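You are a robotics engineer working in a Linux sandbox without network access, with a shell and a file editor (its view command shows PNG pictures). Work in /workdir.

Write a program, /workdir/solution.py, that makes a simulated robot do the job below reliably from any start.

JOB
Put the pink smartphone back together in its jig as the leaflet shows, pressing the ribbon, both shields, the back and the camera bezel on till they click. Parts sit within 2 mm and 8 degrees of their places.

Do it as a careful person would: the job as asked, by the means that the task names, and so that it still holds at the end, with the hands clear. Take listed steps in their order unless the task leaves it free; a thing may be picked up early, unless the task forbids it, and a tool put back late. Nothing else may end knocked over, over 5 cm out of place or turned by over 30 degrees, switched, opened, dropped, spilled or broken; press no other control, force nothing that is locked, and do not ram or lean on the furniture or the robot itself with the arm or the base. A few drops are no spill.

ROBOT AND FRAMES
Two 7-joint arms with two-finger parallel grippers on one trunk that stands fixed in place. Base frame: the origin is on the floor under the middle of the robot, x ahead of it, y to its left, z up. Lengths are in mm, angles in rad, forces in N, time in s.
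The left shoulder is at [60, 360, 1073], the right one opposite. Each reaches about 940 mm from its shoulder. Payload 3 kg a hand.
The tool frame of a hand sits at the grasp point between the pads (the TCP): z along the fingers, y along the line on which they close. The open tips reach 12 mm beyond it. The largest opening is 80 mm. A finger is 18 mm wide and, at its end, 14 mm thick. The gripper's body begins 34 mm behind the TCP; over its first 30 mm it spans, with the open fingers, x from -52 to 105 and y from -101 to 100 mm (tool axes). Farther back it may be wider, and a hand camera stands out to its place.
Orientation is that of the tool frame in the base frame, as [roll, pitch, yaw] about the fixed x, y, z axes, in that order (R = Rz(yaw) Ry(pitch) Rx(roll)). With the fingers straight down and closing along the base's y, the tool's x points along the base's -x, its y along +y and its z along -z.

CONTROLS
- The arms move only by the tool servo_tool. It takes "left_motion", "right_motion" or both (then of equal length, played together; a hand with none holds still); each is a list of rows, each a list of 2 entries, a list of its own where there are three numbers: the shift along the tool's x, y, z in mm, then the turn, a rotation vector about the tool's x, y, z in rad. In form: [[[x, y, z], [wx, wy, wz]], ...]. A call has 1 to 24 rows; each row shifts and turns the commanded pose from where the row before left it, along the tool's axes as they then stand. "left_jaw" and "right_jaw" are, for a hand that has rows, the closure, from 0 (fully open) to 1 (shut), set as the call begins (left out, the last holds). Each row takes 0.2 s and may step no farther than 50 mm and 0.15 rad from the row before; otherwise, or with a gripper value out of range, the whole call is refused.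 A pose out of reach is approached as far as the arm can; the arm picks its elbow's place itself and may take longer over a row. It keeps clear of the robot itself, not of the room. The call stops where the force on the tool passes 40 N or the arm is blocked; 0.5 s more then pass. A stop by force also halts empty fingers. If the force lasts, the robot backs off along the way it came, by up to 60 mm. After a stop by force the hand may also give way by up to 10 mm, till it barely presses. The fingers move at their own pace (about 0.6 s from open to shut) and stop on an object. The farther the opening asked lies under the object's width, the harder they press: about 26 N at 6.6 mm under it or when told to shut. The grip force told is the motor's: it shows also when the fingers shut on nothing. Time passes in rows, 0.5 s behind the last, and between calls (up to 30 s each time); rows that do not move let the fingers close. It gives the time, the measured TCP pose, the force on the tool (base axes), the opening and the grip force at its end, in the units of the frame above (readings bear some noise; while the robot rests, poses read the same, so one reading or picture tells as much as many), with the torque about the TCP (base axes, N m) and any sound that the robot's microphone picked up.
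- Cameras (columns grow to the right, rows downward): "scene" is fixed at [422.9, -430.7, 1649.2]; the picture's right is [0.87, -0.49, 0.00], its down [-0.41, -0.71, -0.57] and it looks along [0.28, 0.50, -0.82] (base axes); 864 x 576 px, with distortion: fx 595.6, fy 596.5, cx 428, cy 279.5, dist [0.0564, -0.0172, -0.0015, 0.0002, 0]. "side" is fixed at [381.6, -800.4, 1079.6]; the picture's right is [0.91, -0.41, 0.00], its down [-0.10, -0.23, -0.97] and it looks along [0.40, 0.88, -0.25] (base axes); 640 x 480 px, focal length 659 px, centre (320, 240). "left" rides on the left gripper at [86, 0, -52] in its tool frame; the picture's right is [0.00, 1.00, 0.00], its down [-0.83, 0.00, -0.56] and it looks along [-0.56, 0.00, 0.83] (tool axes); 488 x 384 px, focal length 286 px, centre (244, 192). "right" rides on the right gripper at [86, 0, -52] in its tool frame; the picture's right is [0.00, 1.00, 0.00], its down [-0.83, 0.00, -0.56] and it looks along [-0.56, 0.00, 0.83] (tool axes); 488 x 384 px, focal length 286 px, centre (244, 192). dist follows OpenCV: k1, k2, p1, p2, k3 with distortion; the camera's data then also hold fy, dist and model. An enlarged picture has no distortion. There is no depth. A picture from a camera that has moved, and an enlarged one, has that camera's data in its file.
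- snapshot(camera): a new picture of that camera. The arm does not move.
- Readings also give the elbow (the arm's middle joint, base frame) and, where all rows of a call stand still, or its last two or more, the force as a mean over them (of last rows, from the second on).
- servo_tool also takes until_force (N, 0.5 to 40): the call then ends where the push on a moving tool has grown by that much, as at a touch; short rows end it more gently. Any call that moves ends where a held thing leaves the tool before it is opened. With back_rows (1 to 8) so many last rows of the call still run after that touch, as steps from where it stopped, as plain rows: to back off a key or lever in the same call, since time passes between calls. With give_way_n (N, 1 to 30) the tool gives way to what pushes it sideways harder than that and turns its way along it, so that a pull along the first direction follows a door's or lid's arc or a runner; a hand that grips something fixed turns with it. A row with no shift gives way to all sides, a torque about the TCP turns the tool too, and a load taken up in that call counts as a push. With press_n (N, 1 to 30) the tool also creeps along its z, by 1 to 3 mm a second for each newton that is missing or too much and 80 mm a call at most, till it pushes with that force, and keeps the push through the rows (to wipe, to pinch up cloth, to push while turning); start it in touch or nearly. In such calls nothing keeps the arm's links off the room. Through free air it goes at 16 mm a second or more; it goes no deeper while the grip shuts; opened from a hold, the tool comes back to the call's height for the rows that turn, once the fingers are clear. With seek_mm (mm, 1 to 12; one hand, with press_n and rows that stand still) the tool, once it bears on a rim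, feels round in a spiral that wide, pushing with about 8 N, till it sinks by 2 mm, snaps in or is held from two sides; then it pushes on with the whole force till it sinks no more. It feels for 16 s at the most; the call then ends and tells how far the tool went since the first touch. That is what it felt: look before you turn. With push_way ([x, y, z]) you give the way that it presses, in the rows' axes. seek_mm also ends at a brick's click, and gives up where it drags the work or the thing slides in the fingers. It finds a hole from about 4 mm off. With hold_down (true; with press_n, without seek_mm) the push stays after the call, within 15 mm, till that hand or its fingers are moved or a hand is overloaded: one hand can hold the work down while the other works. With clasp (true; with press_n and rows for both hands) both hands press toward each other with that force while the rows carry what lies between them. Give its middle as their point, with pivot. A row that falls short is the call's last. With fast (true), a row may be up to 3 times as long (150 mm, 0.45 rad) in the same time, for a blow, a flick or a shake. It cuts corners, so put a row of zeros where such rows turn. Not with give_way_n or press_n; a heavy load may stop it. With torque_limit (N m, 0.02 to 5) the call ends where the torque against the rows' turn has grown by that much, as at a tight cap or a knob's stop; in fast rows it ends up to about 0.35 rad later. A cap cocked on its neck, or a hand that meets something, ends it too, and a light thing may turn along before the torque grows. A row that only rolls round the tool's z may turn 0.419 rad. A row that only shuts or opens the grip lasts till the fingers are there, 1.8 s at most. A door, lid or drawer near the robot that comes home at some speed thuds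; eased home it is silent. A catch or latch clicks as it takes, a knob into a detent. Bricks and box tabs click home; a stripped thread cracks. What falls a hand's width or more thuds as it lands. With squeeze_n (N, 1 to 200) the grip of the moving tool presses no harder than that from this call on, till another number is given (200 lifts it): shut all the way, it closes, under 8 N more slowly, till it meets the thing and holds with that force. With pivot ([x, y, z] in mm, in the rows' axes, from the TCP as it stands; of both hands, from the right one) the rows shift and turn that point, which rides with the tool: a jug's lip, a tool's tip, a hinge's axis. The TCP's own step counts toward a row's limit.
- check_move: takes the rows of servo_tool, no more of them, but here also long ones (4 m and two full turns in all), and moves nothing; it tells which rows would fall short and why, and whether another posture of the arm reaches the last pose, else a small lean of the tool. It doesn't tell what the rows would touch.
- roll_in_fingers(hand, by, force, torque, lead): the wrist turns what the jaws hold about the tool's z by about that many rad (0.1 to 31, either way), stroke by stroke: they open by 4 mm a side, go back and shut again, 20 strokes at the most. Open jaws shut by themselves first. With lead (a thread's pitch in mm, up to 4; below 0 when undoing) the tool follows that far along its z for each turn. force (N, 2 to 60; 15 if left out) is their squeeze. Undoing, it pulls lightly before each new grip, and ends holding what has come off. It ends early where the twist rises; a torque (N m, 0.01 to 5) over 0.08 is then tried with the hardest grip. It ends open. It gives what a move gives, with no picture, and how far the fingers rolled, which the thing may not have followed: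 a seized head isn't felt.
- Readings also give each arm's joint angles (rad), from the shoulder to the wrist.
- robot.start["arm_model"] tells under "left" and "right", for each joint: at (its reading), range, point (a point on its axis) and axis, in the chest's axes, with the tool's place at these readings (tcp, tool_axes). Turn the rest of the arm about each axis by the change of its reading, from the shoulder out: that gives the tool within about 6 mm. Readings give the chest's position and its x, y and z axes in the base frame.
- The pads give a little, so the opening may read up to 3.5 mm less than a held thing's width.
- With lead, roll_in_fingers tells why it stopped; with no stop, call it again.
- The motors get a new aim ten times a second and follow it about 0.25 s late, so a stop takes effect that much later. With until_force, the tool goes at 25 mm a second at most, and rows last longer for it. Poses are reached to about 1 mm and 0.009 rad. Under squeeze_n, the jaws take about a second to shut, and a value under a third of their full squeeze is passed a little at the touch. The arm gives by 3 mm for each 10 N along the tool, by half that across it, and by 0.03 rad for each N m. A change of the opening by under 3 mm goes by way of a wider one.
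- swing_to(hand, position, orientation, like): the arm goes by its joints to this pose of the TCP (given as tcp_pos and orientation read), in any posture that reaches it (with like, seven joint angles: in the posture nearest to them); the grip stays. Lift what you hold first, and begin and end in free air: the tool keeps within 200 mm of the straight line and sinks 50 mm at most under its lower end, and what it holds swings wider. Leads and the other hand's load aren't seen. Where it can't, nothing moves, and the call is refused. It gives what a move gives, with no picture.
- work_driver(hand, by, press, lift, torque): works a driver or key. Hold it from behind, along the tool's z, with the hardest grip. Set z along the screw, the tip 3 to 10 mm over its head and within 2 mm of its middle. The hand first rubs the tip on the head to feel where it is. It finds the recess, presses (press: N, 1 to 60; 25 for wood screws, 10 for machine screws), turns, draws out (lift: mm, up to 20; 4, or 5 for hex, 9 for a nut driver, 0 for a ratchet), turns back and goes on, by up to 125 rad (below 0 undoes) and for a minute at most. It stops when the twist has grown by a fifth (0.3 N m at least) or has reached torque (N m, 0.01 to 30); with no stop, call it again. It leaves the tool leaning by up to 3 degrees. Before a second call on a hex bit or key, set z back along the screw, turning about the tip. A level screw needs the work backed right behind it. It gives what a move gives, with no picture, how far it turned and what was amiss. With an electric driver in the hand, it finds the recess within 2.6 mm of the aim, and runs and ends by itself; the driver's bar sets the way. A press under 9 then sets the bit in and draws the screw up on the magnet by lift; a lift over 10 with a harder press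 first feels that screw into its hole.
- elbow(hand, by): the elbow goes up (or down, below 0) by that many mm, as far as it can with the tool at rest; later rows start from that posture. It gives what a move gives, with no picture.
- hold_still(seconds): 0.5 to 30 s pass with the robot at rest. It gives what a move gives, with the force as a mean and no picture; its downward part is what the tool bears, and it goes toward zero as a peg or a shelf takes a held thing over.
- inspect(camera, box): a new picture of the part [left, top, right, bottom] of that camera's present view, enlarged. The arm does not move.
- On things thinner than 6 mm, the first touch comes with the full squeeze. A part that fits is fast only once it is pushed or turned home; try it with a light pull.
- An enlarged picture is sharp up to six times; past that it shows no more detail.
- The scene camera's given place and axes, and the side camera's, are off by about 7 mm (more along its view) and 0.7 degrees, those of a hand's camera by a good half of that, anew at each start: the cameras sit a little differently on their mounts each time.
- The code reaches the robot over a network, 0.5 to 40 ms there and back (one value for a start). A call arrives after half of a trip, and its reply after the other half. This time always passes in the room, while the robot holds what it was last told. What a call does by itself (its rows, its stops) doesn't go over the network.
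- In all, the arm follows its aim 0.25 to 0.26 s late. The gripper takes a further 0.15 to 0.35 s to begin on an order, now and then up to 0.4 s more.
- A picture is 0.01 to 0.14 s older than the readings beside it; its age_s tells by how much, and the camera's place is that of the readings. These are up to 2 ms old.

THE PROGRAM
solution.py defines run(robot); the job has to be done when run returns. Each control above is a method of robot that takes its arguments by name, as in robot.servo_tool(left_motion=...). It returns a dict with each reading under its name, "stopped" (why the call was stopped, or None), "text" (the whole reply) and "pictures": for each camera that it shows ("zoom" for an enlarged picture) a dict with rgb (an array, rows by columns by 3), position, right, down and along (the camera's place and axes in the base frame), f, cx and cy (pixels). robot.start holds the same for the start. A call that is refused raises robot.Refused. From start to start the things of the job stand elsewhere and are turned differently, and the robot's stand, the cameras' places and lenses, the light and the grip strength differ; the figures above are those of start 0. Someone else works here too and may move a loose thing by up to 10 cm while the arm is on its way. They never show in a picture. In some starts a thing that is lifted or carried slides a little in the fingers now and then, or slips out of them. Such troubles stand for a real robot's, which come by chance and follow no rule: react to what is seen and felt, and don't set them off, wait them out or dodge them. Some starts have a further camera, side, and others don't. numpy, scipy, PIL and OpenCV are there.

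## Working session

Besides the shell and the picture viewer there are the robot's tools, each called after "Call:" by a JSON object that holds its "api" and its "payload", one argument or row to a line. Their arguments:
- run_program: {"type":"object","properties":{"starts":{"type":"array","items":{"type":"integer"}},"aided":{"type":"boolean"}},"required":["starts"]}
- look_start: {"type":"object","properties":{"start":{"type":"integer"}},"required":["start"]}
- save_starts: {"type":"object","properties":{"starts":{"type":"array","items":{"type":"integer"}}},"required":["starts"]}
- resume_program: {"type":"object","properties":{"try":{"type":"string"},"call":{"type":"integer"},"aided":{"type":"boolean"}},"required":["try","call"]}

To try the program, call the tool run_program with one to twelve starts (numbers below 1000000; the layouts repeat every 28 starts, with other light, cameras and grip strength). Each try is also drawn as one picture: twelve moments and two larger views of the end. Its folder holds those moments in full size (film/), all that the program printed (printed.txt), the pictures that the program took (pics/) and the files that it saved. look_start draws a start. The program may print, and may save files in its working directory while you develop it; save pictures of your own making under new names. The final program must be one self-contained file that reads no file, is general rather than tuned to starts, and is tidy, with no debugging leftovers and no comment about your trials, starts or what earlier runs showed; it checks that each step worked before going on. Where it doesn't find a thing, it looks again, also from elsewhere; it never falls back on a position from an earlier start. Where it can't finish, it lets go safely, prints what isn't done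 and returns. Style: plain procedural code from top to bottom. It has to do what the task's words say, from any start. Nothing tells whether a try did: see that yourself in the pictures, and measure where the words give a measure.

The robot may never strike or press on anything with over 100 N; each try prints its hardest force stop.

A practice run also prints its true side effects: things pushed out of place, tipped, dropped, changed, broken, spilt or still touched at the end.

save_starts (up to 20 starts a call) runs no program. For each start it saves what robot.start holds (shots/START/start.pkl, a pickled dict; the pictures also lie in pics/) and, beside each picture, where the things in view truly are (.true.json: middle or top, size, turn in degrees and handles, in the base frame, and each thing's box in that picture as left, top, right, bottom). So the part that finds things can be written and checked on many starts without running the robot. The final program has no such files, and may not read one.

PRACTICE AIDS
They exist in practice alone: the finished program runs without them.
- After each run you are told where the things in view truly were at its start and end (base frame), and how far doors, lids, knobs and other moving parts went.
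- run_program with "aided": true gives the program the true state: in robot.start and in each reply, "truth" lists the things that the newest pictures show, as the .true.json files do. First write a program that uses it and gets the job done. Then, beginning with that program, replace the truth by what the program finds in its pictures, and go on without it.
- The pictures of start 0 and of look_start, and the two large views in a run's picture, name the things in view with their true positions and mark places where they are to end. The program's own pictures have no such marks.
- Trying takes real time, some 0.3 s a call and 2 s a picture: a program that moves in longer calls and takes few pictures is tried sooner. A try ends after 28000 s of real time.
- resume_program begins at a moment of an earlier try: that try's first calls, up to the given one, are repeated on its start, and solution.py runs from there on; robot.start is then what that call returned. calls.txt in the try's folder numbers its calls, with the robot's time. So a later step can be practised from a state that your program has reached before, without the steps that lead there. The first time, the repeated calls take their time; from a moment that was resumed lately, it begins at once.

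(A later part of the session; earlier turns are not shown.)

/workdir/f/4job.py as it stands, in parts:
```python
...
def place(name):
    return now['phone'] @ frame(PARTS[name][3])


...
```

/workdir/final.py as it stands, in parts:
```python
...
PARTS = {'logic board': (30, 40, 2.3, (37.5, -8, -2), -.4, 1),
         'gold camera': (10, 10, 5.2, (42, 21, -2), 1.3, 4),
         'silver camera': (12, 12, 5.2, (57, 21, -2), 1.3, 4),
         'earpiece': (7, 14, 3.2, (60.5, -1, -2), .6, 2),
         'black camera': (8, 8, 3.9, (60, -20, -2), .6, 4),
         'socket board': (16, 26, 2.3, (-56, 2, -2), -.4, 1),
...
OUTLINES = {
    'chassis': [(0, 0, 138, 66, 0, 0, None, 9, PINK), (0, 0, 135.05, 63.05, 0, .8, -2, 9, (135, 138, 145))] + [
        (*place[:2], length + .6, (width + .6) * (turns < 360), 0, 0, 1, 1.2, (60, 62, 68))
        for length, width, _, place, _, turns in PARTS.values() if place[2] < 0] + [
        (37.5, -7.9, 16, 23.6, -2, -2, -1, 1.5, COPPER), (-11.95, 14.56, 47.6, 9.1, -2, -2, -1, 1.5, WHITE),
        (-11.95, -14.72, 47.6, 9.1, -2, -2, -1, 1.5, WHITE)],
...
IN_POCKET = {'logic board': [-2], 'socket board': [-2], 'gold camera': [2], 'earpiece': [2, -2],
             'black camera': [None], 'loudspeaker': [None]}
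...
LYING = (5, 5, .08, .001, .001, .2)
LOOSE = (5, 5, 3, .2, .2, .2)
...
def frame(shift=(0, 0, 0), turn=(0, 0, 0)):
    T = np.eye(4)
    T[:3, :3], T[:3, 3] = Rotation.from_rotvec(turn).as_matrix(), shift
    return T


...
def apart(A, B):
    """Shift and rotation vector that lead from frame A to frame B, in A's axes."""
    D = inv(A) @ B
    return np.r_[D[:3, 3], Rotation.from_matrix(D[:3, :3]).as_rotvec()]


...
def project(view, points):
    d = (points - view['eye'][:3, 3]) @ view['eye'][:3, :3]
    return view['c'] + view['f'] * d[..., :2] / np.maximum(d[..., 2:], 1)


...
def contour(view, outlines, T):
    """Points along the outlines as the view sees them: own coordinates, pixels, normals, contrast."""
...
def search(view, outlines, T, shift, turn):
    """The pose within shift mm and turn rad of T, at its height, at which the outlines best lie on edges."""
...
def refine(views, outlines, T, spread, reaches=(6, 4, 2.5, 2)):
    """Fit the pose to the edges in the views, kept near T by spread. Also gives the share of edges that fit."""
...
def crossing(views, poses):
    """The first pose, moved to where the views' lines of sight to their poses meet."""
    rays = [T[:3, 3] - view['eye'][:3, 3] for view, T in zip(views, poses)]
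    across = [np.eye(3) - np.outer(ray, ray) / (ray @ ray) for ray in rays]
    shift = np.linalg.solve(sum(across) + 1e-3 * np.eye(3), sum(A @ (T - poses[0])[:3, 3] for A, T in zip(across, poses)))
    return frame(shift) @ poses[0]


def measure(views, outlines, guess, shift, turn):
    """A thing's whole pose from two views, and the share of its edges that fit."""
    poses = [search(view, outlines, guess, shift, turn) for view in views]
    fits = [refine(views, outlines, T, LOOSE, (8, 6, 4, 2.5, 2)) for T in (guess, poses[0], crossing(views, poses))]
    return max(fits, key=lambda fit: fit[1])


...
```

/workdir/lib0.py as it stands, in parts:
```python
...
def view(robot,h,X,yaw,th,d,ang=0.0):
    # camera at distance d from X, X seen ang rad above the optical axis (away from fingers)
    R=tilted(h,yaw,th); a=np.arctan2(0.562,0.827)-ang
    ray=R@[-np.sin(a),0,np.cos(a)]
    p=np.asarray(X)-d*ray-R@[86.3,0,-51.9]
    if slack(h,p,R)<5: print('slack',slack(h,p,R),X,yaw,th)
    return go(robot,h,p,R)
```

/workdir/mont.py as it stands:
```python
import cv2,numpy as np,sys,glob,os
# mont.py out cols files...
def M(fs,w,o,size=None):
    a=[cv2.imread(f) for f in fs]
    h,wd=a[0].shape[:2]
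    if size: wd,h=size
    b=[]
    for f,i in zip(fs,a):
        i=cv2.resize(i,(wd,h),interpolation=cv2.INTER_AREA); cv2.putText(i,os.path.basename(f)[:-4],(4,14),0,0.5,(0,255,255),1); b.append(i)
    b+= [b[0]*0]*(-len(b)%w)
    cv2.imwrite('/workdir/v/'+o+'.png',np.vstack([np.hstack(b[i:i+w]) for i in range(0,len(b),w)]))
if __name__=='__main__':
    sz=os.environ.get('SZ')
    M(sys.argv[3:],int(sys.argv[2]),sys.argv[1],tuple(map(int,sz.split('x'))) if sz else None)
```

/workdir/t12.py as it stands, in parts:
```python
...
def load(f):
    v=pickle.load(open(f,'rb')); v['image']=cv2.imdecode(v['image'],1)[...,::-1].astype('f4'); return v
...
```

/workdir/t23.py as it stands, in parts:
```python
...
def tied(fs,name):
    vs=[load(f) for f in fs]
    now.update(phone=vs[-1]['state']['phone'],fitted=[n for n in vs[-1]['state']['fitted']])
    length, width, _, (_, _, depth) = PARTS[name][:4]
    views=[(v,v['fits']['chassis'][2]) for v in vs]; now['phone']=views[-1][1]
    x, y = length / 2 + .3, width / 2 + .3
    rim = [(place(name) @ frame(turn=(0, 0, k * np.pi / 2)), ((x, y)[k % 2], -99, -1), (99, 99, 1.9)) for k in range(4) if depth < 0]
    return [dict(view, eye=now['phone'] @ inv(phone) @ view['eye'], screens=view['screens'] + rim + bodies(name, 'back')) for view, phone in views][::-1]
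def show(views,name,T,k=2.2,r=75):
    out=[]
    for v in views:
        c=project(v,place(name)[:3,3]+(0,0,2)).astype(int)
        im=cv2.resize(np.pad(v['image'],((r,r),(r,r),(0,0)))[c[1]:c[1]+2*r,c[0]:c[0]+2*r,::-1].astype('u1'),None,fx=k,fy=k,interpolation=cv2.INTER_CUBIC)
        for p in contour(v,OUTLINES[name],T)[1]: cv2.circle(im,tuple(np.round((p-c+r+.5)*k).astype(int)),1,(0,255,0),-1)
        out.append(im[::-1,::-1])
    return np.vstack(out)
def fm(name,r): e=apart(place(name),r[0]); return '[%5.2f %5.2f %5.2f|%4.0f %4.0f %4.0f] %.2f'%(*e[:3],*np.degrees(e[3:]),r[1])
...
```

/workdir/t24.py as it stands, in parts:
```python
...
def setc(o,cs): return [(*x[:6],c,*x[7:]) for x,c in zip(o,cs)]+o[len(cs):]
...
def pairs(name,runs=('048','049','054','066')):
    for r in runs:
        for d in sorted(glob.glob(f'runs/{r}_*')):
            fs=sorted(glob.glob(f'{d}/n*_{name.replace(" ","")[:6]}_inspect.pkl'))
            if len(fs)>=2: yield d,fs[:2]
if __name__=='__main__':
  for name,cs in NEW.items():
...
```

Call:
{"api": "run_program", "payload": {
  "starts": [102,110,111,112,113,114,115,116]
}}

```text
start 102: the program ran to its end; ended at 567 s after 414 calls; force stops 0; side effects: pr jig was pushed out of place; picture: runs/067_start102/film.png
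truly, at the start (base frame, mm): blue logic board middle [793.0, 270.0, 754.0], turned -73.0 degrees; green socket board middle [812.0, 209.0, 754.0], turned -73.0 degrees; loudspeaker module middle [827.0, 157.0, 755.0], turned -73.0 degrees; large silver camera middle [732.0, 258.0, 756.0], turned -73.0 degrees; gold wide camera middle [749.0, 202.0, 756.0], turned -73.0 degrees; red earpiece middle [679.0, 242.0, 755.0], turned -73.0 degrees; coin motor middle [695.0, 186.0, 755.0], turned -73.0 degrees; silver flat battery middle [801.0, -262.0, 755.0], turned -60.0 degrees; orange ribbon strip middle [826.0, -335.0, 753.0], turned -60.0 degrees; steel upper shield middle [719.0, -309.0, 755.0], turned -60.0 degrees; black lower shield middle [715.0, -385.0, 755.0], turned -60.0 degrees; pink back shell middle [839.0, -425.0, 756.0], turned -60.0 degrees; camera bezel middle [712.0, 131.0, 754.0], turned -73.0 degrees; white sorting board middle [749.0, 202.0, 746.0], turned -73.0 degrees; pink phone chassis middle [815.0, -20.0, 757.0], turned -90.0 degrees; aluminium phone jig middle [815.0, -20.0, 749.0], turned -90.0 degrees
truly, at the end (base frame, mm): blue logic board middle [728.0, -28.0, 758.0], turned -90.0 degrees; green socket board middle [634.0, -18.0, 758.0], turned -90.0 degrees; loudspeaker module middle [635.0, -41.0, 759.0], turned -88.0 degrees; large silver camera middle [747.0, 1.0, 760.0], turned -90.0 degrees; gold wide camera middle [732.0, 1.0, 760.0], turned -88.0 degrees; red earpiece middle [751.0, -21.0, 759.0], turned -89.0 degrees; coin motor middle [634.0, 3.0, 759.0], turned -85.0 degrees; silver flat battery middle [678.0, -20.0, 759.0], turned -90.0 degrees; orange ribbon strip middle [826.0, -335.0, 753.0], turned -60.0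 degrees; steel upper shield middle [719.0, -309.0, 755.0], turned -60.0 degrees; black lower shield middle [715.0, -385.0, 755.0], turned -60.0 degrees; pink back shell middle [839.0, -425.0, 756.0], turned -60.0 degrees; camera bezel middle [712.0, 131.0, 754.0], turned -73.0 degrees; pink phone chassis middle [690.0, -20.0, 757.0], turned -90.0 degrees; aluminium phone jig middle [690.0, -20.0, 749.0], turned -90.0 degrees; white sorting board middle [749.0, 202.0, 746.0], turned -73.0 degrees
Traceback (most recent call last):
  File "solution.py", line 1154, in run
    try: _run(Counting(robot))
         ~~~~^^^^^^^^^^^^^^^^^
  File "solution.py", line 1050, in run
    step(robot)
    ~~~~^^^^^^^
  File "solution.py", line 1036, in assemble
    if not fit(robot, hand, name, now['seen'][name]):
           ~~~^^^^^^^^^^^^^^^^^^^^^^^^^^^^^^^^^^^^^^
  File "solution.py", line 1171, in fit
    if name == 'ribbon': raise Done()
                         ^^^^^^^^^^^^
<run_path>.Done

calls 414 pics 102 unwind silver:nudge coin m:nudge batter:nudge

start 110: the program ran to its end; ended at 653 s after 479 calls; force stops 0; side effects: pr jig was pushed out of place; picture: runs/067_start110/film.png
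truly, at the start (base frame, mm): blue logic board middle [749.0, 259.0, 754.0], turned -76.0 degrees; green socket board middle [764.0, 197.0, 754.0], turned -76.0 degrees; loudspeaker module middle [777.0, 145.0, 755.0], turned -76.0 degrees; large silver camera middle [687.0, 250.0, 756.0], turned -76.0 degrees; gold wide camera middle [701.0, 194.0, 756.0], turned -76.0 degrees; red earpiece middle [633.0, 237.0, 755.0], turned -76.0 degrees; coin motor middle [646.0, 181.0, 755.0], turned -76.0 degrees; silver flat battery middle [842.0, -263.0, 755.0], turned -97.0 degrees; orange ribbon strip middle [819.0, -337.0, 753.0], turned -97.0 degrees; steel upper shield middle [748.0, -252.0, 755.0], turned -97.0 degrees; black lower shield middle [699.0, -310.0, 755.0], turned -97.0 degrees; pink back shell middle [775.0, -416.0, 756.0], turned -97.0 degrees; camera bezel middle [660.0, 124.0, 754.0], turned -76.0 degrees; white sorting board middle [701.0, 194.0, 746.0], turned -76.0 degrees; pink phone chassis middle [765.0, -70.0, 757.0], turned -90.0 degrees; aluminium phone jig middle [765.0, -70.0, 749.0], turned -90.0 degrees
truly, at the end (base frame, mm): blue logic board middle [680.0, -79.0, 758.0], turned -90.0 degrees; green socket board middle [586.0, -68.0, 758.0], turned -90.0 degrees; loudspeaker module middle [587.0, -91.0, 759.0], turned -90.0 degrees; large silver camera middle [699.0, -49.0, 760.0], turned -90.0 degrees; gold wide camera middle [684.0, -50.0, 760.0], turned -90.0 degrees; red earpiece middle [703.0, -72.0, 759.0], turned -90.0 degrees; coin motor middle [586.0, -48.0, 759.0], turned -89.0 degrees; silver flat battery middle [630.0, -71.0, 759.0], turned -90.0 degrees; orange ribbon strip middle [819.0, -337.0, 753.0], turned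 -97.0 degrees; steel upper shield middle [748.0, -252.0, 755.0], turned -97.0 degrees; black lower shield middle [699.0, -310.0, 755.0], turned -97.0 degrees; pink back shell middle [775.0, -416.0, 756.0], turned -97.0 degrees; camera bezel middle [660.0, 124.0, 754.0], turned -76.0 degrees; pink phone chassis middle [642.0, -71.0, 757.0], turned -90.0 degrees; aluminium phone jig middle [642.0, -70.0, 749.0], turned -90.0 degrees; white sorting board middle [701.0, 194.0, 746.0], turned -76.0 degrees
Traceback (most recent call last):
  File "solution.py", line 1154, in run
    try: _run(Counting(robot))
         ~~~~^^^^^^^^^^^^^^^^^
  File "solution.py", line 1050, in run
    step(robot)
    ~~~~^^^^^^^
  File "solution.py", line 1036, in assemble
    if not fit(robot, hand, name, now['seen'][name]):
           ~~~^^^^^^^^^^^^^^^^^^^^^^^^^^^^^^^^^^^^^^
  File "solution.py", line 1171, in fit
    if name == 'ribbon': raise Done()
                         ^^^^^^^^^^^^
<run_path>.Done

calls 479 pics 124 logic :nudge gold c:nudge socket:stopped in row 5 (left ha socket:find socket:nudge review loudsp:nudge batter:nudge

start 111: the program ran to its end; ended at 547 s after 394 calls; force stops 0; side effects: pr jig was pushed out of place; picture: runs/067_start111/film.png
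truly, at the start (base frame, mm): blue logic board middle [770.0, 483.0, 754.0], turned -51.0 degrees; green socket board middle [811.0, 433.0, 754.0], turned -51.0 degrees; loudspeaker module middle [845.0, 391.0, 755.0], turned -51.0 degrees; large silver camera middle [718.0, 448.0, 756.0], turned -51.0 degrees; gold wide camera middle [755.0, 403.0, 756.0], turned -51.0 degrees; small black camera middle [792.0, 358.0, 755.0], turned -51.0 degrees; red earpiece middle [675.0, 413.0, 755.0], turned -51.0 degrees; coin motor middle [712.0, 368.0, 755.0], turned -51.0 degrees; silver flat battery middle [774.0, -57.0, 755.0], turned -86.0 degrees; orange ribbon strip middle [765.0, -134.0, 753.0], turned -86.0 degrees; steel upper shield middle [680.0, -64.0, 755.0], turned -86.0 degrees; black lower shield middle [642.0, -130.0, 755.0], turned -86.0 degrees; pink back shell middle [736.0, -220.0, 756.0], turned -86.0 degrees; camera bezel middle [748.0, 323.0, 754.0], turned -51.0 degrees; teal sorting board middle [721.0, -139.0, 748.0], turned -86.0 degrees; pink phone chassis middle [765.0, 80.0, 757.0], turned -90.0 degrees
truly, at the end (base frame, mm): blue logic board middle [678.0, 73.0, 758.0], turned -90.0 degrees; green socket board middle [585.0, 84.0, 758.0], turned -90.0 degrees; loudspeaker module middle [586.0, 61.0, 759.0], turned -90.0 degrees; large silver camera middle [698.0, 102.0, 760.0], turned -90.0 degrees; gold wide camera middle [684.0, 102.0, 760.0], turned -91.0 degrees; small black camera middle [701.0, 60.0, 761.0], turned -98.0 degrees; red earpiece middle [702.0, 80.0, 759.0], turned -91.0 degrees; coin motor middle [585.0, 105.0, 759.0], turned -94.0 degrees; silver flat battery middle [629.0, 82.0, 759.0], turned -90.0 degrees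; orange ribbon strip middle [765.0, -134.0, 753.0], turned -86.0 degrees; steel upper shield middle [680.0, -64.0, 755.0], turned -86.0 degrees; black lower shield middle [642.0, -130.0, 755.0], turned -86.0 degrees; pink back shell middle [736.0, -220.0, 756.0], turned -86.0 degrees; camera bezel middle [748.0, 323.0, 754.0], turned -51.0 degrees; pink phone chassis middle [641.0, 81.0, 757.0], turned -90.0 degrees; aluminium phone jig middle [641.0, 81.0, 749.0], turned -90.0 degrees
Traceback (most recent call last):
  File "solution.py", line 1154, in run
    try: _run(Counting(robot))
         ~~~~^^^^^^^^^^^^^^^^^
  File "solution.py", line 1050, in run
    step(robot)
    ~~~~^^^^^^^
  File "solution.py", line 1036, in assemble
    if not fit(robot, hand, name, now['seen'][name]):
           ~~~^^^^^^^^^^^^^^^^^^^^^^^^^^^^^^^^^^^^^^
  File "solution.py", line 1171, in fit
    if name == 'ribbon': raise Done()
                         ^^^^^^^^^^^^
<run_path>.Done

calls 394 pics 101 logic :nudge socket:nudge batter:nudge

start 112: the program ran to its end; ended at 630 s after 427 calls; force stops 0; side effects: pr jig was pushed out of place; picture: runs/067_start112/film.png
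truly, at the start (base frame, mm): blue logic board middle [818.0, 368.0, 754.0], turned -111.0 degrees; green socket board middle [795.0, 308.0, 754.0], turned -111.0 degrees; loudspeaker module middle [775.0, 258.0, 755.0], turned -111.0 degrees; large silver camera middle [762.0, 396.0, 756.0], turned -111.0 degrees; gold wide camera middle [741.0, 342.0, 756.0], turned -111.0 degrees; red earpiece middle [710.0, 417.0, 755.0], turned -111.0 degrees; coin motor middle [689.0, 363.0, 755.0], turned -111.0 degrees; silver flat battery middle [837.0, -162.0, 755.0], turned -64.0 degrees; orange ribbon strip middle [858.0, -237.0, 753.0], turned -64.0 degrees; steel upper shield middle [753.0, -204.0, 755.0], turned -64.0 degrees; black lower shield middle [743.0, -280.0, 755.0], turned -64.0 degrees; pink back shell middle [864.0, -327.0, 756.0], turned -64.0 degrees; camera bezel middle [668.0, 309.0, 754.0], turned -111.0 degrees; white sorting board middle [741.0, 342.0, 746.0], turned -111.0 degrees; teal sorting board middle [819.0, -258.0, 748.0], turned -64.0 degrees
truly, at the end (base frame, mm): blue logic board middle [727.0, 72.0, 758.0], turned -90.0 degrees; green socket board middle [634.0, 81.0, 758.0], turned -90.0 degrees; loudspeaker module middle [634.0, 59.0, 759.0], turned -90.0 degrees; large silver camera middle [746.0, 100.0, 760.0], turned -90.0 degrees; gold wide camera middle [731.0, 101.0, 760.0], turned -90.0 degrees; small black camera middle [749.0, 59.0, 759.0], turned -90.0 degrees; red earpiece middle [750.0, 79.0, 759.0], turned -90.0 degrees; coin motor middle [634.0, 103.0, 759.0], turned -83.0 degrees; silver flat battery middle [677.0, 80.0, 759.0], turned -90.0 degrees; orange ribbon strip middle [858.0, -237.0, 753.0], turned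 -64.0 degrees; steel upper shield middle [753.0, -204.0, 755.0], turned -64.0 degrees; black lower shield middle [743.0, -280.0, 755.0], turned -64.0 degrees; pink back shell middle [864.0, -327.0, 756.0], turned -64.0 degrees; camera bezel middle [668.0, 309.0, 754.0], turned -111.0 degrees; pink phone chassis middle [690.0, 80.0, 757.0], turned -90.0 degrees; aluminium phone jig middle [689.0, 80.0, 749.0], turned -90.0 degrees
Traceback (most recent call last):
  File "solution.py", line 1154, in run
    try: _run(Counting(robot))
         ~~~~^^^^^^^^^^^^^^^^^
  File "solution.py", line 1050, in run
    step(robot)
    ~~~~^^^^^^^
  File "solution.py", line 1036, in assemble
    if not fit(robot, hand, name, now['seen'][name]):
           ~~~^^^^^^^^^^^^^^^^^^^^^^^^^^^^^^^^^^^^^^
  File "solution.py", line 1171, in fit
    if name == 'ribbon': raise Done()
                         ^^^^^^^^^^^^
<run_path>.Done

calls 427 pics 115 logic :nudge gold c:nudge silver:nudge silver:nudge earpie:nudge black :nudge socket:nudge loudsp:nudge batter:nudge

start 113: the program ran to its end; ended at 779 s after 543 calls; force stops 0; side effects: pr jig was pushed out of place; picture: runs/067_start113/film.png
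truly, at the start (base frame, mm): blue logic board middle [756.0, 283.0, 754.0], turned -90.0 degrees; green socket board middle [755.0, 219.0, 754.0], turned -90.0 degrees; loudspeaker module middle [755.0, 165.0, 755.0], turned -90.0 degrees; large silver camera middle [694.0, 289.0, 756.0], turned -90.0 degrees; gold wide camera middle [694.0, 231.0, 756.0], turned -90.0 degrees; small black camera middle [693.0, 173.0, 755.0], turned -90.0 degrees; red earpiece middle [638.0, 290.0, 755.0], turned -90.0 degrees; coin motor middle [638.0, 231.0, 755.0], turned -90.0 degrees; silver flat battery middle [811.0, -158.0, 755.0], turned -91.0 degrees; orange ribbon strip middle [795.0, -234.0, 753.0], turned -91.0 degrees; steel upper shield middle [717.0, -156.0, 755.0], turned -91.0 degrees; black lower shield middle [674.0, -219.0, 755.0], turned -91.0 degrees; pink back shell middle [760.0, -317.0, 756.0], turned -91.0 degrees; camera bezel middle [637.0, 174.0, 754.0], turned -90.0 degrees; white sorting board middle [694.0, 231.0, 746.0], turned -90.0 degrees; teal sorting board middle [751.0, -235.0, 748.0], turned -91.0 degrees
truly, at the end (base frame, mm): blue logic board middle [681.0, -27.0, 758.0], turned -90.0 degrees; green socket board middle [587.0, -16.0, 758.0], turned -90.0 degrees; loudspeaker module middle [587.0, -38.0, 759.0], turned -90.0 degrees; large silver camera middle [700.0, 2.0, 760.0], turned -90.0 degrees; gold wide camera middle [685.0, 2.0, 760.0], turned -90.0 degrees; small black camera middle [703.0, -39.0, 759.0], turned -90.0 degrees; red earpiece middle [704.0, -20.0, 759.0], turned -90.0 degrees; coin motor middle [587.0, 5.0, 759.0], turned -95.0 degrees; silver flat battery middle [631.0, -18.0, 759.0], turned -90.0 degrees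; orange ribbon strip middle [795.0, -234.0, 753.0], turned -91.0 degrees; steel upper shield middle [717.0, -156.0, 755.0], turned -91.0 degrees; black lower shield middle [674.0, -219.0, 755.0], turned -91.0 degrees; pink back shell middle [760.0, -317.0, 756.0], turned -91.0 degrees; camera bezel middle [637.0, 174.0, 754.0], turned -90.0 degrees; pink phone chassis middle [643.0, -18.0, 757.0], turned -90.0 degrees; aluminium phone jig middle [644.0, -18.0, 749.0], turned -90.0 degrees
Traceback (most recent call last):
  File "solution.py", line 1154, in run
    try: _run(Counting(robot))
         ~~~~^^^^^^^^^^^^^^^^^
  File "solution.py", line 1050, in run
    step(robot)
    ~~~~^^^^^^^
  File "solution.py", line 1036, in assemble
    if not fit(robot, hand, name, now['seen'][name]):
           ~~~^^^^^^^^^^^^^^^^^^^^^^^^^^^^^^^^^^^^^^
  File "solution.py", line 1171, in fit
    if name == 'ribbon': raise Done()
                         ^^^^^^^^^^^^
<run_path>.Done

calls 543 pics 134 gold c:nudge black :nudge socket:nudge loudsp:nudge loudsp:nudge loudsp:nudge loudsp:nudge loudsp:find loudsp:nudge review coin m:nudge batter:nudge

start 114: the program ran to its end; ended at 619 s after 467 calls; force stops 0; side effects: pr jig was pushed out of place; picture: runs/067_start114/film.png
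truly, at the start (base frame, mm): blue logic board middle [828.0, 347.0, 754.0], turned -125.0 degrees; green socket board middle [792.0, 295.0, 754.0], turned -125.0 degrees; loudspeaker module middle [761.0, 251.0, 755.0], turned -125.0 degrees; large silver camera middle [781.0, 388.0, 756.0], turned -125.0 degrees; gold wide camera middle [748.0, 340.0, 756.0], turned -125.0 degrees; small black camera middle [715.0, 293.0, 755.0], turned -125.0 degrees; red earpiece middle [735.0, 420.0, 755.0], turned -125.0 degrees; coin motor middle [702.0, 372.0, 755.0], turned -125.0 degrees; silver flat battery middle [853.0, -203.0, 755.0], turned -105.0 degrees; orange ribbon strip middle [820.0, -273.0, 753.0], turned -105.0 degrees; steel upper shield middle [762.0, -179.0, 755.0], turned -105.0 degrees; black lower shield middle [705.0, -230.0, 755.0], turned -105.0 degrees; pink back shell middle [765.0, -346.0, 756.0], turned -105.0 degrees; camera bezel middle [669.0, 325.0, 754.0], turned -125.0 degrees; teal sorting board middle [777.0, -264.0, 748.0], turned -105.0 degrees; pink phone chassis middle [765.0, 80.0, 757.0], turned -90.0 degrees
truly, at the end (base frame, mm): blue logic board middle [677.0, 73.0, 758.0], turned -90.0 degrees; green socket board middle [583.0, 83.0, 758.0], turned -90.0 degrees; loudspeaker module middle [584.0, 61.0, 759.0], turned -91.0 degrees; large silver camera middle [696.0, 102.0, 760.0], turned -90.0 degrees; gold wide camera middle [681.0, 102.0, 760.0], turned -90.0 degrees; small black camera middle [699.0, 61.0, 759.0], turned -89.0 degrees; red earpiece middle [700.0, 80.0, 759.0], turned -90.0 degrees; coin motor middle [584.0, 105.0, 759.0], turned -93.0 degrees; silver flat battery middle [627.0, 82.0, 759.0], turned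 -90.0 degrees; orange ribbon strip middle [820.0, -273.0, 753.0], turned -105.0 degrees; steel upper shield middle [762.0, -179.0, 755.0], turned -105.0 degrees; black lower shield middle [705.0, -230.0, 755.0], turned -105.0 degrees; pink back shell middle [765.0, -346.0, 756.0], turned -105.0 degrees; camera bezel middle [669.0, 325.0, 754.0], turned -125.0 degrees; pink phone chassis middle [639.0, 81.0, 757.0], turned -90.0 degrees; aluminium phone jig middle [639.0, 81.0, 749.0], turned -90.0 degrees
Traceback (most recent call last):
  File "solution.py", line 1154, in run
    try: _run(Counting(robot))
         ~~~~^^^^^^^^^^^^^^^^^
  File "solution.py", line 1050, in run
    step(robot)
    ~~~~^^^^^^^
  File "solution.py", line 1036, in assemble
    if not fit(robot, hand, name, now['seen'][name]):
           ~~~^^^^^^^^^^^^^^^^^^^^^^^^^^^^^^^^^^^^^^
  File "solution.py", line 1171, in fit
    if name == 'ribbon': raise Done()
                         ^^^^^^^^^^^^
<run_path>.Done

calls 467 pics 104 gold c:nudge earpie:nudge

start 115: the program ran to its end; ended at 726 s after 517 calls; force stops 0; side effects: pr jig was pushed out of place; picture: runs/067_start115/film.png
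truly, at the start (base frame, mm): blue logic board middle [851.0, 279.0, 754.0], turned -116.0 degrees; green socket board middle [822.0, 222.0, 754.0], turned -116.0 degrees; loudspeaker module middle [799.0, 173.0, 755.0], turned -116.0 degrees; large silver camera middle [798.0, 312.0, 756.0], turned -116.0 degrees; gold wide camera middle [772.0, 260.0, 756.0], turned -116.0 degrees; red earpiece middle [748.0, 337.0, 755.0], turned -116.0 degrees; coin motor middle [722.0, 285.0, 755.0], turned -116.0 degrees; silver flat battery middle [821.0, -233.0, 755.0], turned -109.0 degrees; orange ribbon strip middle [783.0, -300.0, 753.0], turned -109.0 degrees; steel upper shield middle [732.0, -203.0, 755.0], turned -109.0 degrees; black lower shield middle [672.0, -250.0, 755.0], turned -109.0 degrees; pink back shell middle [724.0, -369.0, 756.0], turned -109.0 degrees; camera bezel middle [696.0, 233.0, 754.0], turned -116.0 degrees; teal sorting board middle [741.0, -288.0, 748.0], turned -109.0 degrees; white sorting board middle [772.0, 260.0, 746.0], turned -116.0 degrees; pink phone chassis middle [765.0, 30.0, 757.0], turned -90.0 degrees
truly, at the end (base frame, mm): blue logic board middle [680.0, 22.0, 758.0], turned -90.0 degrees; green socket board middle [586.0, 32.0, 758.0], turned -90.0 degrees; loudspeaker module middle [587.0, 9.0, 759.0], turned -90.0 degrees; large silver camera middle [700.0, 51.0, 760.0], turned -91.0 degrees; gold wide camera middle [684.0, 51.0, 760.0], turned -90.0 degrees; red earpiece middle [703.0, 29.0, 759.0], turned -90.0 degrees; coin motor middle [587.0, 53.0, 759.0], turned -96.0 degrees; silver flat battery middle [630.0, 30.0, 759.0], turned -90.0 degrees; orange ribbon strip middle [783.0, -300.0, 753.0], turned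 -109.0 degrees; steel upper shield middle [732.0, -203.0, 755.0], turned -109.0 degrees; black lower shield middle [672.0, -250.0, 755.0], turned -109.0 degrees; pink back shell middle [724.0, -369.0, 756.0], turned -109.0 degrees; camera bezel middle [696.0, 233.0, 754.0], turned -116.0 degrees; pink phone chassis middle [643.0, 30.0, 757.0], turned -90.0 degrees; aluminium phone jig middle [643.0, 30.0, 749.0], turned -90.0 degrees; white sorting board middle [772.0, 260.0, 746.0], turned -116.0 degrees
Traceback (most recent call last):
  File "solution.py", line 1154, in run
    try: _run(Counting(robot))
         ~~~~^^^^^^^^^^^^^^^^^
  File "solution.py", line 1050, in run
    step(robot)
    ~~~~^^^^^^^
  File "solution.py", line 1036, in assemble
    if not fit(robot, hand, name, now['seen'][name]):
           ~~~^^^^^^^^^^^^^^^^^^^^^^^^^^^^^^^^^^^^^^
  File "solution.py", line 1171, in fit
    if name == 'ribbon': raise Done()
                         ^^^^^^^^^^^^
<run_path>.Done

calls 517 pics 127 silver:nudge silver:nudge silver:nudge silver:nudge silver:find review socket:nudge loudsp:nudge batter:nudge

start 116: the program ran to its end; ended at 608 s after 440 calls; force stops 0; side effects: pr jig was pushed out of place; picture: runs/067_start116/film.png
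truly, at the start (base frame, mm): blue logic board middle [814.0, 425.0, 754.0], turned -101.0 degrees; green socket board middle [802.0, 362.0, 754.0], turned -101.0 degrees; loudspeaker module middle [792.0, 309.0, 755.0], turned -101.0 degrees; large silver camera middle [755.0, 443.0, 756.0], turned -101.0 degrees; gold wide camera middle [744.0, 386.0, 756.0], turned -101.0 degrees; small black camera middle [733.0, 329.0, 755.0], turned -101.0 degrees; red earpiece middle [700.0, 453.0, 755.0], turned -101.0 degrees; coin motor middle [689.0, 396.0, 755.0], turned -101.0 degrees; silver flat battery middle [788.0, -113.0, 755.0], turned -87.0 degrees; orange ribbon strip middle [779.0, -190.0, 753.0], turned -87.0 degrees; steel upper shield middle [695.0, -118.0, 755.0], turned -87.0 degrees; black lower shield middle [656.0, -185.0, 755.0], turned -87.0 degrees; pink back shell middle [750.0, -276.0, 756.0], turned -87.0 degrees; camera bezel middle [678.0, 339.0, 754.0], turned -101.0 degrees; white sorting board middle [744.0, 386.0, 746.0], turned -101.0 degrees; teal sorting board middle [735.0, -194.0, 748.0], turned -87.0 degrees
truly, at the end (base frame, mm): blue logic board middle [677.0, 71.0, 758.0], turned -90.0 degrees; green socket board middle [583.0, 81.0, 758.0], turned -90.0 degrees; loudspeaker module middle [584.0, 58.0, 759.0], turned -90.0 degrees; large silver camera middle [696.0, 100.0, 760.0], turned -90.0 degrees; gold wide camera middle [682.0, 100.0, 760.0], turned -90.0 degrees; small black camera middle [700.0, 58.0, 759.0], turned -90.0 degrees; red earpiece middle [701.0, 78.0, 759.0], turned -90.0 degrees; coin motor middle [584.0, 102.0, 759.0], turned -94.0 degrees; silver flat battery middle [628.0, 79.0, 759.0], turned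 -90.0 degrees; orange ribbon strip middle [779.0, -190.0, 753.0], turned -87.0 degrees; steel upper shield middle [695.0, -118.0, 755.0], turned -87.0 degrees; black lower shield middle [656.0, -185.0, 755.0], turned -87.0 degrees; pink back shell middle [750.0, -276.0, 756.0], turned -87.0 degrees; camera bezel middle [678.0, 339.0, 754.0], turned -101.0 degrees; pink phone chassis middle [640.0, 79.0, 757.0], turned -90.0 degrees; aluminium phone jig middle [640.0, 79.0, 749.0], turned -90.0 degrees
Traceback (most recent call last):
  File "solution.py", line 1154, in run
    try: _run(Counting(robot))
         ~~~~^^^^^^^^^^^^^^^^^
  File "solution.py", line 1050, in run
    step(robot)
    ~~~~^^^^^^^
  File "solution.py", line 1036, in assemble
    if not fit(robot, hand, name, now['seen'][name]):
           ~~~^^^^^^^^^^^^^^^^^^^^^^^^^^^^^^^^^^^^^^
  File "solution.py", line 1171, in fit
    if name == 'ribbon': raise Done()
                         ^^^^^^^^^^^^
<run_path>.Done

calls 440 pics 108 logic :nudge gold c:nudge socket:nudge loudsp:nudge
```

```bash
cd /workdir && grep -A28 "== black" runs/067_start111/log.txt | grep -v -e settle | cut -c1-150; ls runs/067_start111/*black*inspect*.jpg; SZ=488x384 python3 mont.py a 2 $(ls runs/067_start111/*black*inspect*.jpg)
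```

```text
 277 c186  == black camera
 283 c188 ... recognise n054 (<791.7 358.4 752.3 y39.2> 0.80) None
 286 c191 ... measure n055 (<791.8 358.4 753.1 y38.9 t0.9> 0.80)
 286 c191 .. examine (<791.6 358.4 753.0 y39.2> 8 0.83)
 294 c197 . grasp [-0.52 0.13 0.22 | 0.0 -0.0 0.0] w 7.30 10.60 0.86
 297 c199 .. sight_phone n057 [-0.06 0.46 0.01 | -0.0 -0.0 -0.0] 0.95
 299 c201 .. sight_held n058  at [0.15 0.23 9.01 | 0.2 -0.0 -0.3] 0.70
 299 c201 .. sight_phone n058 [0.05 -0.10 -0.01 | 0.0 -0.0 -0.0] 0.76
 322 c224 .. sight_held n059 (SLID [-0.00 0.00 -0.36 | -0.0 -4.4 0.0]) at [-0.15 0.20 3.26 | 0.2 -4.4 -0.2] 0.82
 322 c224 .. sight_phone n059 [-0.14 -0.13 0.01 | -0.0 -0.0 -0.0] 0.77
 326 c229 .. sight_held n060  at [0.15 -0.32 3.19 | 0.0 0.0 -0.2] 0.79
 326 c229 .. sight_phone n060 [-0.12 0.11 0.01 | 0.0 -0.0 0.1] 0.83
 334 c238 .. sight_held n061  at [0.08 0.16 3.78 | 0.0 0.0 -0.3] 0.76
 334 c238 .. sight_phone n061 [-0.04 0.06 -0.01 | 0.0 0.0 0.0] 0.80
 335 c239 .. SPOIL 0.73 0.02 1.03
 339 c241 . deliver True
 340 c243 ... sight_phone n062 [0.26 -0.12 -0.02 | 0.0 0.0 -0.0] 1.00
 342 c245 ... sight_phone n063 [-0.00 -0.13 0.01 | -0.0 -0.0 -0.0] 1.00
 342 c245 ... measure n063 (<701.1 59.8 757.1 y-0.4 t6.2> 0.58)
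 342 c245 .. inspect_place [0.02 -0.72 0.13 | 1.9 5.9 0.0]
 342 c245 . seat black camera True
 342 c245  fit True
 342 c245  == socket board
 348 c247 ... recognise n064 (<810.7 432.9 753.2 y39.1> 0.99) None
 351 c250 ... measure n065 (<810.6 433.1 752.9 y39.3> 0.87)
runs/067_start111/n062_blackc_inspect.jpg
runs/067_start111/n063_blackc_inspect.jpg
```

View /workdir/v/a.png

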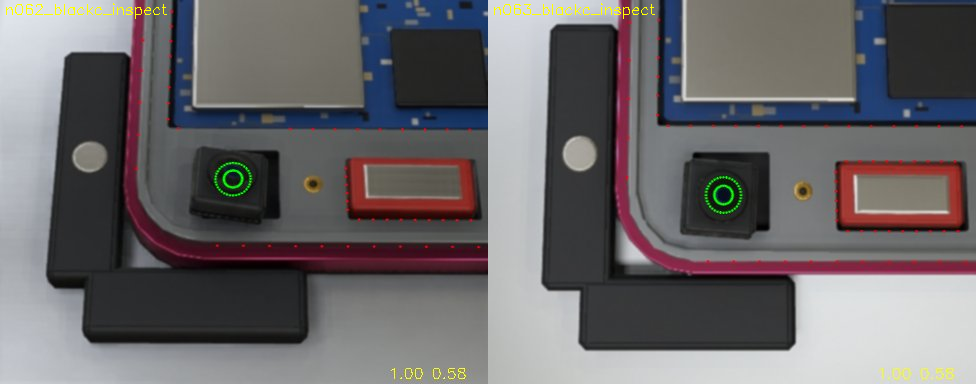

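```bash
cd /workdir && cat > t31.py <<'E'
from t24 import *
name='black camera'
views=tied(sorted(glob.glob('runs/067_start111/*black*inspect.pkl')),name)
o=setc(OUTLINES[name],[None])
T,s=measure(views,o,place(name),4.3,.2); print(fm(name,(T,s)))
ims=[]
for v in views:
    c=project(v,place(name)[:3,3]+(0,0,3)).astype(int); r=60;k=5
    im=cv2.resize(v['image'][c[1]-r:c[1]+r,c[0]-r:c[0]+r,::-1],None,fx=k,fy=k,interpolation=cv2.INTER_CUBIC)
    im=np.clip(im*2.5,0,255).astype('u1')
    for p in contour(v,o,T)[1][::3]: cv2.circle(im,tuple(np.round((p-c+r+.5)*k).astype(int)),1,(0,255,0),-1)
    ims.append(im[::-1,::-1])
cv2.imwrite('v/a.png',np.hstack(ims))
poses=[search(v,o,place(name),4.3,.2) for v in views]
for G in (place(name),poses[0],poses[1],crossing(views,poses)): print(fm(name,(G,0)),fm(name,refine(views,o,G,LOOSE,(8,6,4,2.5,2))))
E
python3 t31.py
```

```text
[ 0.08 -0.73  0.07|   2    5   -6] 0.57
[ 0.00  0.00  0.00|   0    0    0] 0.00 [-0.46  0.59  0.73|  10    6   -0] 0.40
[ 0.44 -0.90  0.00|  -0    0   -6] 0.00 [ 0.08 -0.73  0.07|   2    5   -6] 0.57
[-1.57  2.27 -0.00|  -0    0    3] 0.00 [-0.35  1.78  1.10|  -7  -16    3] 0.30
[ 0.51  0.62  3.89|  -0    0   -6] 0.00 [ 0.44  0.54  3.23|   0   -0   -6] 0.26
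```

View /workdir/v/a.png

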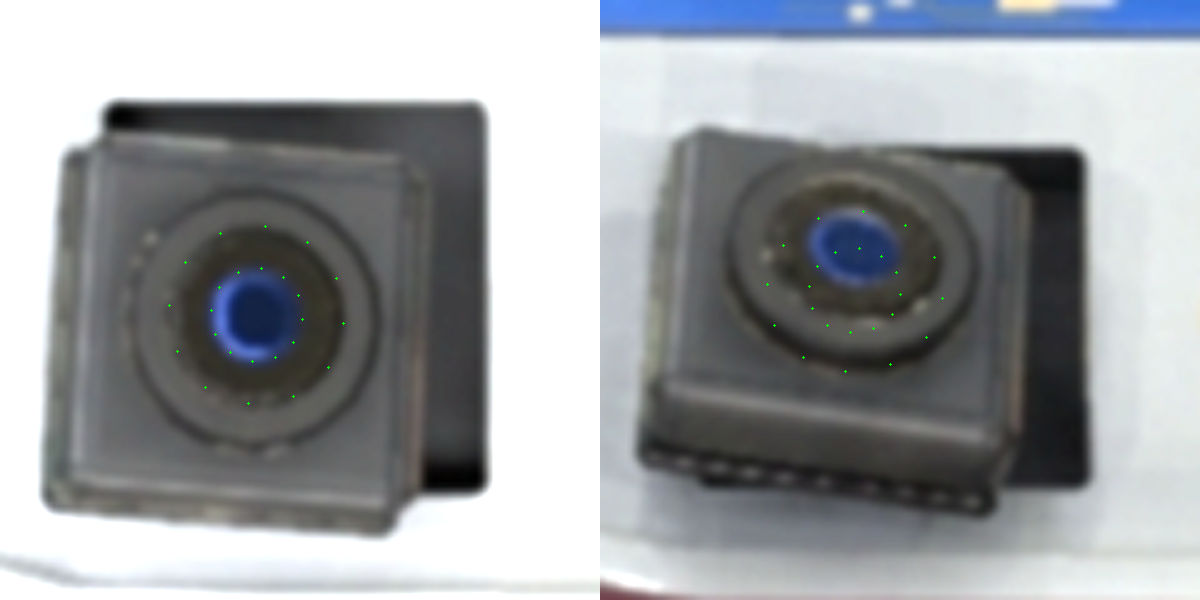

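```bash
cd /workdir && cat > t32.py <<'E'
from t24 import *
import collections
def along(view,T,dz):
    ray=T[:3,3]-view['eye'][:3,3]; return frame(ray*dz/ray[2])@T
def measure2(views,o,guess,shift,turn):
    poses=[search(v,o,guess,shift,turn) for v in views]
    G=[guess,poses[0],crossing(views,poses)]+[along(v,P,2) for v,P in zip(views,poses)]+[along(views[0],poses[0],1)]
    return max((refine(views,o,T,LOOSE,(8,6,4,2.5,2)) for T in G),key=lambda f:f[1])
def allpairs(name,runs):
    for r in runs:
        for d in sorted(glob.glob(f'runs/{r}_*')):
            fs=sorted(glob.glob(f'{d}/n*_{name.replace(" ","")[:6]}_inspect.pkl')); i=0
            while i+1<len(fs):
                if int(fs[i+1].split('/')[-1][1:4])==int(fs[i].split('/')[-1][1:4])+1:
                    if name not in load(fs[i])['state']['fitted']: yield d,fs[i:i+2]
                    i+=2
                else: i+=1
if __name__=='__main__':
  for name in list(PARTS)[:8]:
    S=[]; size=max(PARTS[name][:2])
    for d,fs in allpairs(name,('067','066','054') if 'black' in name else ('067',)):
        try: views=tied(fs,name)
        except KeyError: continue
        o=setc(OUTLINES[name],IN_POCKET.get(name,[]))
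        a,b=(m(views,o,place(name),min(3+size/6,12),.2) for m in (measure,measure2))
        S.append(b[1])
        if norm(apart(a[0],b[0])[:3])>.3 or b[1]<.66: print('   ',d[5:],fs[0].split('/')[-1][:4],fm(name,a),fm(name,b))
    print(name,len(S),np.percentile(S,[0,10,25,50]))
E
python3 t32.py
```

```text
logic board 12 [0.91 0.94 0.95 0.96]
    067_start110 n038 [ 0.05  1.73  1.26|  15    1    0] 0.64 [ 0.05  1.73  1.26|  15    1    0] 0.64
    067_start112 n037 [ 0.22  1.47  1.24|  14    0   -3] 0.60 [ 0.22  1.47  1.24|  14    0   -3] 0.60
    067_start112 n039 [-0.34  0.80  0.15|   0   -0    0] 0.58 [-0.34  0.80  0.15|   0   -0    0] 0.58
    067_start113 n035 [-0.21  0.20  0.41|  -1   -1    0] 0.56 [ 0.18 -0.28  2.47|  -8   -6    0] 0.61
    067_start114 n035 [-0.13  2.22  1.30|  16    0   -1] 0.64 [-0.13  2.22  1.30|  16    0   -1] 0.64
gold camera 13 [0.58 0.6  0.64 0.87]
    067_start111 n044 [ 0.02  0.08  0.16|   3    1   -0] 0.72 [ 1.01 -0.05  1.11|   2  -11   -0] 0.86
    067_start116 n047 [ 0.16  0.25  0.32|   0    0   -1] 0.68 [ 1.15  0.22  1.17|   0  -12   -1] 0.83
silver camera 16 [0.76 0.81 0.84 0.87]
earpiece 10 [0.88 0.88 0.93 0.96]
    067_start111 n062 [ 0.08 -0.73  0.07|   2    5   -6] 0.57 [ 1.16 -1.48  2.05|  -9  -11   -6] 0.83
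    066_start108 n064 [ 0.11  0.56 -0.30|  13   -2   -0] 0.50 [ 0.17 -1.24  1.05| -15   -3    6] 0.76
black camera 35 [0.75 0.84 0.91 0.94]
socket board 14 [0.91 0.92 0.93 0.94]
loudspeaker 18 [0.72 0.85 0.86 0.89]
coin motor 10 [0.94 0.94 0.96 0.96]
```

```bash
cd /workdir && cat > t33.py <<'E'
from t32 import *
ims=[]
for d,n,name in (('067_start111',44,'silver camera'),('067_start116',47,'silver camera'),('067_start113',35,'gold camera'),('067_start112',39,'gold camera'),('067_start114',35,'gold camera')):
    views=tied([glob.glob(f'runs/{d}/n{m:03d}*pkl')[0] for m in (n,n+1)],name)
    o=setc(OUTLINES[name],IN_POCKET.get(name,[]))
    T,s=measure2(views,o,place(name),5,.2)
    ims.append(show(views,name,T,2,65))
cv2.imwrite('v/a.png',np.hstack(ims))
E
python3 t33.py; grep -A30 "== gold" runs/067_start113/log.txt | grep -e SPOIL -e inspect_pl -e nudge| head -4
```

```text
 158 c103 .. SPOIL -0.66 -0.46 0.77
 166 c109 .. inspect_place [-0.95 0.11 1.15 | -0.3 13.6 2.5]
 185 c119 .. nudge None
 189 c123 .. inspect_place [-0.22 0.25 0.39 | -0.9 -1.1 0.0]
```

View /workdir/v/a.png

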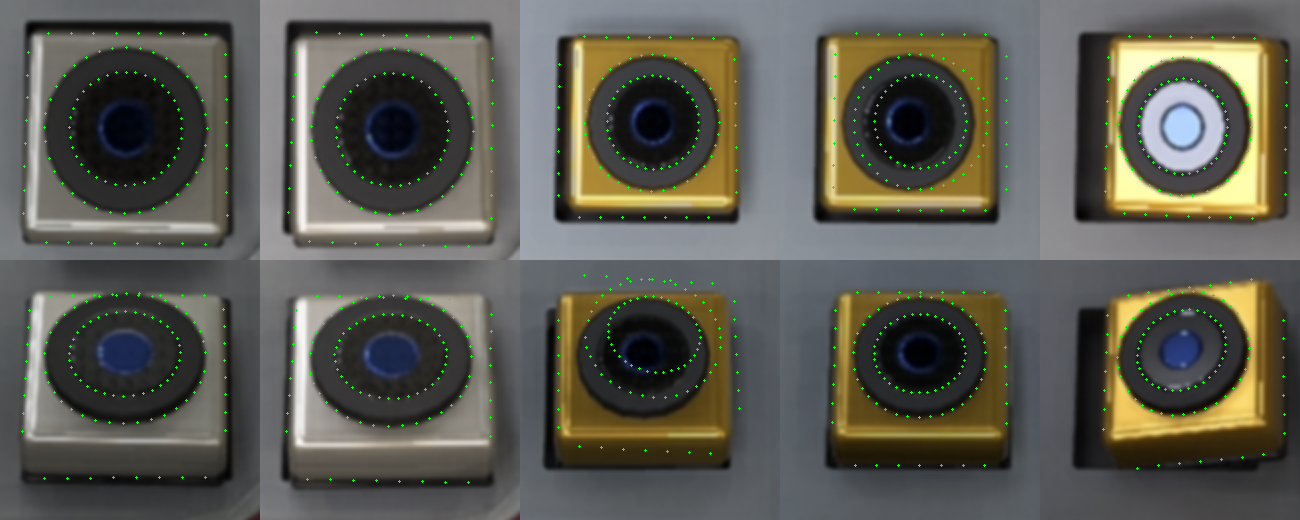

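```bash
cd /workdir && cat > t34.py <<'E'
from t32 import *
for d,n,name in (('067_start113',35,'gold camera'),('067_start112',39,'gold camera')):
    views=tied([glob.glob(f'runs/{d}/n{m:03d}*pkl')[0] for m in (n,n+1)],name)
    for cs in ([2],[0],[None]):
        o=setc(OUTLINES[name],cs)
        print(cs,[fm(name,refine([v],o,place(name),LYING)) for v in views], fm(name,measure2(views,o,place(name),5,.2)))
    print([ (v['eye'][:3,3]-place(name)[:3,3]).round(0) for v in views])
E
python3 t34.py; grep -e "sight_phone n03[3-9]" -e "sight_phone n040" runs/067_start113/log.txt runs/067_start112/log.txt | cut -c1-130; SZ=488x384 python3 mont.py a 2 $(ls runs/067_start111/*earpie*inspect*.jpg | tail -1) $(ls runs/067_start116/*earpie*inspect*.jpg | tail -1)
```

```text
[2] ['[-0.32  0.35  0.01|  -0   -0   -0] 0.88', '[-0.44 -0.25  0.00|   0    0   -0] 0.91'] [ 0.18 -0.28  2.47|  -8   -6    0] 0.61
[0] ['[-0.34  0.36  0.01|   0    0   -3] 0.87', '[-0.43 -0.25  0.01|   0    0   -2] 0.90'] [ 0.41 -0.23  1.33|   1   -1   -0] 0.69
[None] ['[-0.32  0.36  0.01|  -0    0   -0] 0.97', '[-0.43 -0.26  0.00|   0    0   -0] 0.97'] [ 0.36 -0.07  2.52|  -5   -7    0] 0.72
[array([  1.,   1., 131.]), array([ 62.,  -1., 115.])]
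[2] ['[-0.32  0.05  0.01|  -0   -0   -0] 0.85', '[ 0.40 -0.32  0.00|   0    0   -0] 0.30'] [-0.34  0.80  0.15|   0   -0    0] 0.58
[0] ['[-0.33  0.06  0.01|   0    0    4] 0.83', '[ 0.53 -0.11  0.00|   0    0    7] 0.37'] [-0.83  0.64 -0.59|   7    6   -0] 0.65
[None] ['[-0.32  0.06  0.01|   0    0   -0] 0.93', '[ 0.54 -0.29  0.00|  -0    0   -0] 0.35'] [ 0.87  0.75  1.89|  -0   -3    3] 0.67
[array([ -0.,  -0., 131.]), array([ 63.,   2., 115.])]
runs/067_start113/log.txt: 164 c107 ... sight_phone n033 [0.00 0.00 0.00 | 0.0 -0.0 -0.0] 0.51
runs/067_start113/log.txt: 164 c107 ... sight_phone n033 [0.28 0.53 -0.01 | 0.0 0.0 0.1] 0.93
runs/067_start113/log.txt: 166 c109 ... sight_phone n034 [0.10 -0.08 -0.03 | -0.0 -0.0 0.0] 1.00
runs/067_start113/log.txt: 187 c121 ... sight_phone n035 [0.33 -0.00 0.02 | 0.0 0.0 -0.0] 0.58
runs/067_start113/log.txt: 189 c123 ... sight_phone n036 [0.00 0.00 0.00 | -0.0 0.0 -0.0] 0.41
runs/067_start113/log.txt: 189 c123 ... sight_phone n036 [-0.08 -0.54 -0.02 | 0.0 -0.0 -0.0] 1.00
runs/067_start113/log.txt: 209 c135 .. sight_phone n040 [0.05 -0.01 0.07 | -0.0 0.0 -0.0] 0.98
runs/067_start112/log.txt: 169 c101 .. sight_phone n033 [0.11 -0.01 0.03 | -0.0 0.0 -0.1] 0.96
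runs/067_start112/log.txt: 176 c108 .. sight_phone n034 [-0.15 0.16 0.02 | 0.0 -0.0 -0.0] 0.98
runs/067_start112/log.txt: 178 c111 .. sight_phone n035 [-0.18 0.09 0.02 | 0.0 -0.0 -0.0] 0.89
runs/067_start112/log.txt: 183 c117 .. sight_phone n036 [0.02 0.01 -0.01 | 0.0 0.0 -0.0] 0.91
runs/067_start112/log.txt: 191 c122 ... sight_phone n037 [0.13 0.01 -0.02 | -0.0 0.0 -0.0] 1.00
runs/067_start112/log.txt: 192 c124 ... sight_phone n038 [0.00 -0.00 0.00 | -0.0 0.0 -0.0] 0.41
runs/067_start112/log.txt: 192 c124 ... sight_phone n038 [-0.08 -0.51 0.00 | -0.0 -0.0 -0.1] 1.00
runs/067_start112/log.txt: 210 c131 ... sight_phone n039 [-0.04 -0.00 0.02 | 0.0 0.0 0.0] 0.55
runs/067_start112/log.txt: 211 c133 ... sight_phone n040 [0.00 0.00 0.00 | 0.0 0.0 0.0] 0.42
runs/067_start112/log.txt: 211 c133 ... sight_phone n040 [0.01 0.57 -0.03 | -0.0 -0.0 0.0] 1.00
```

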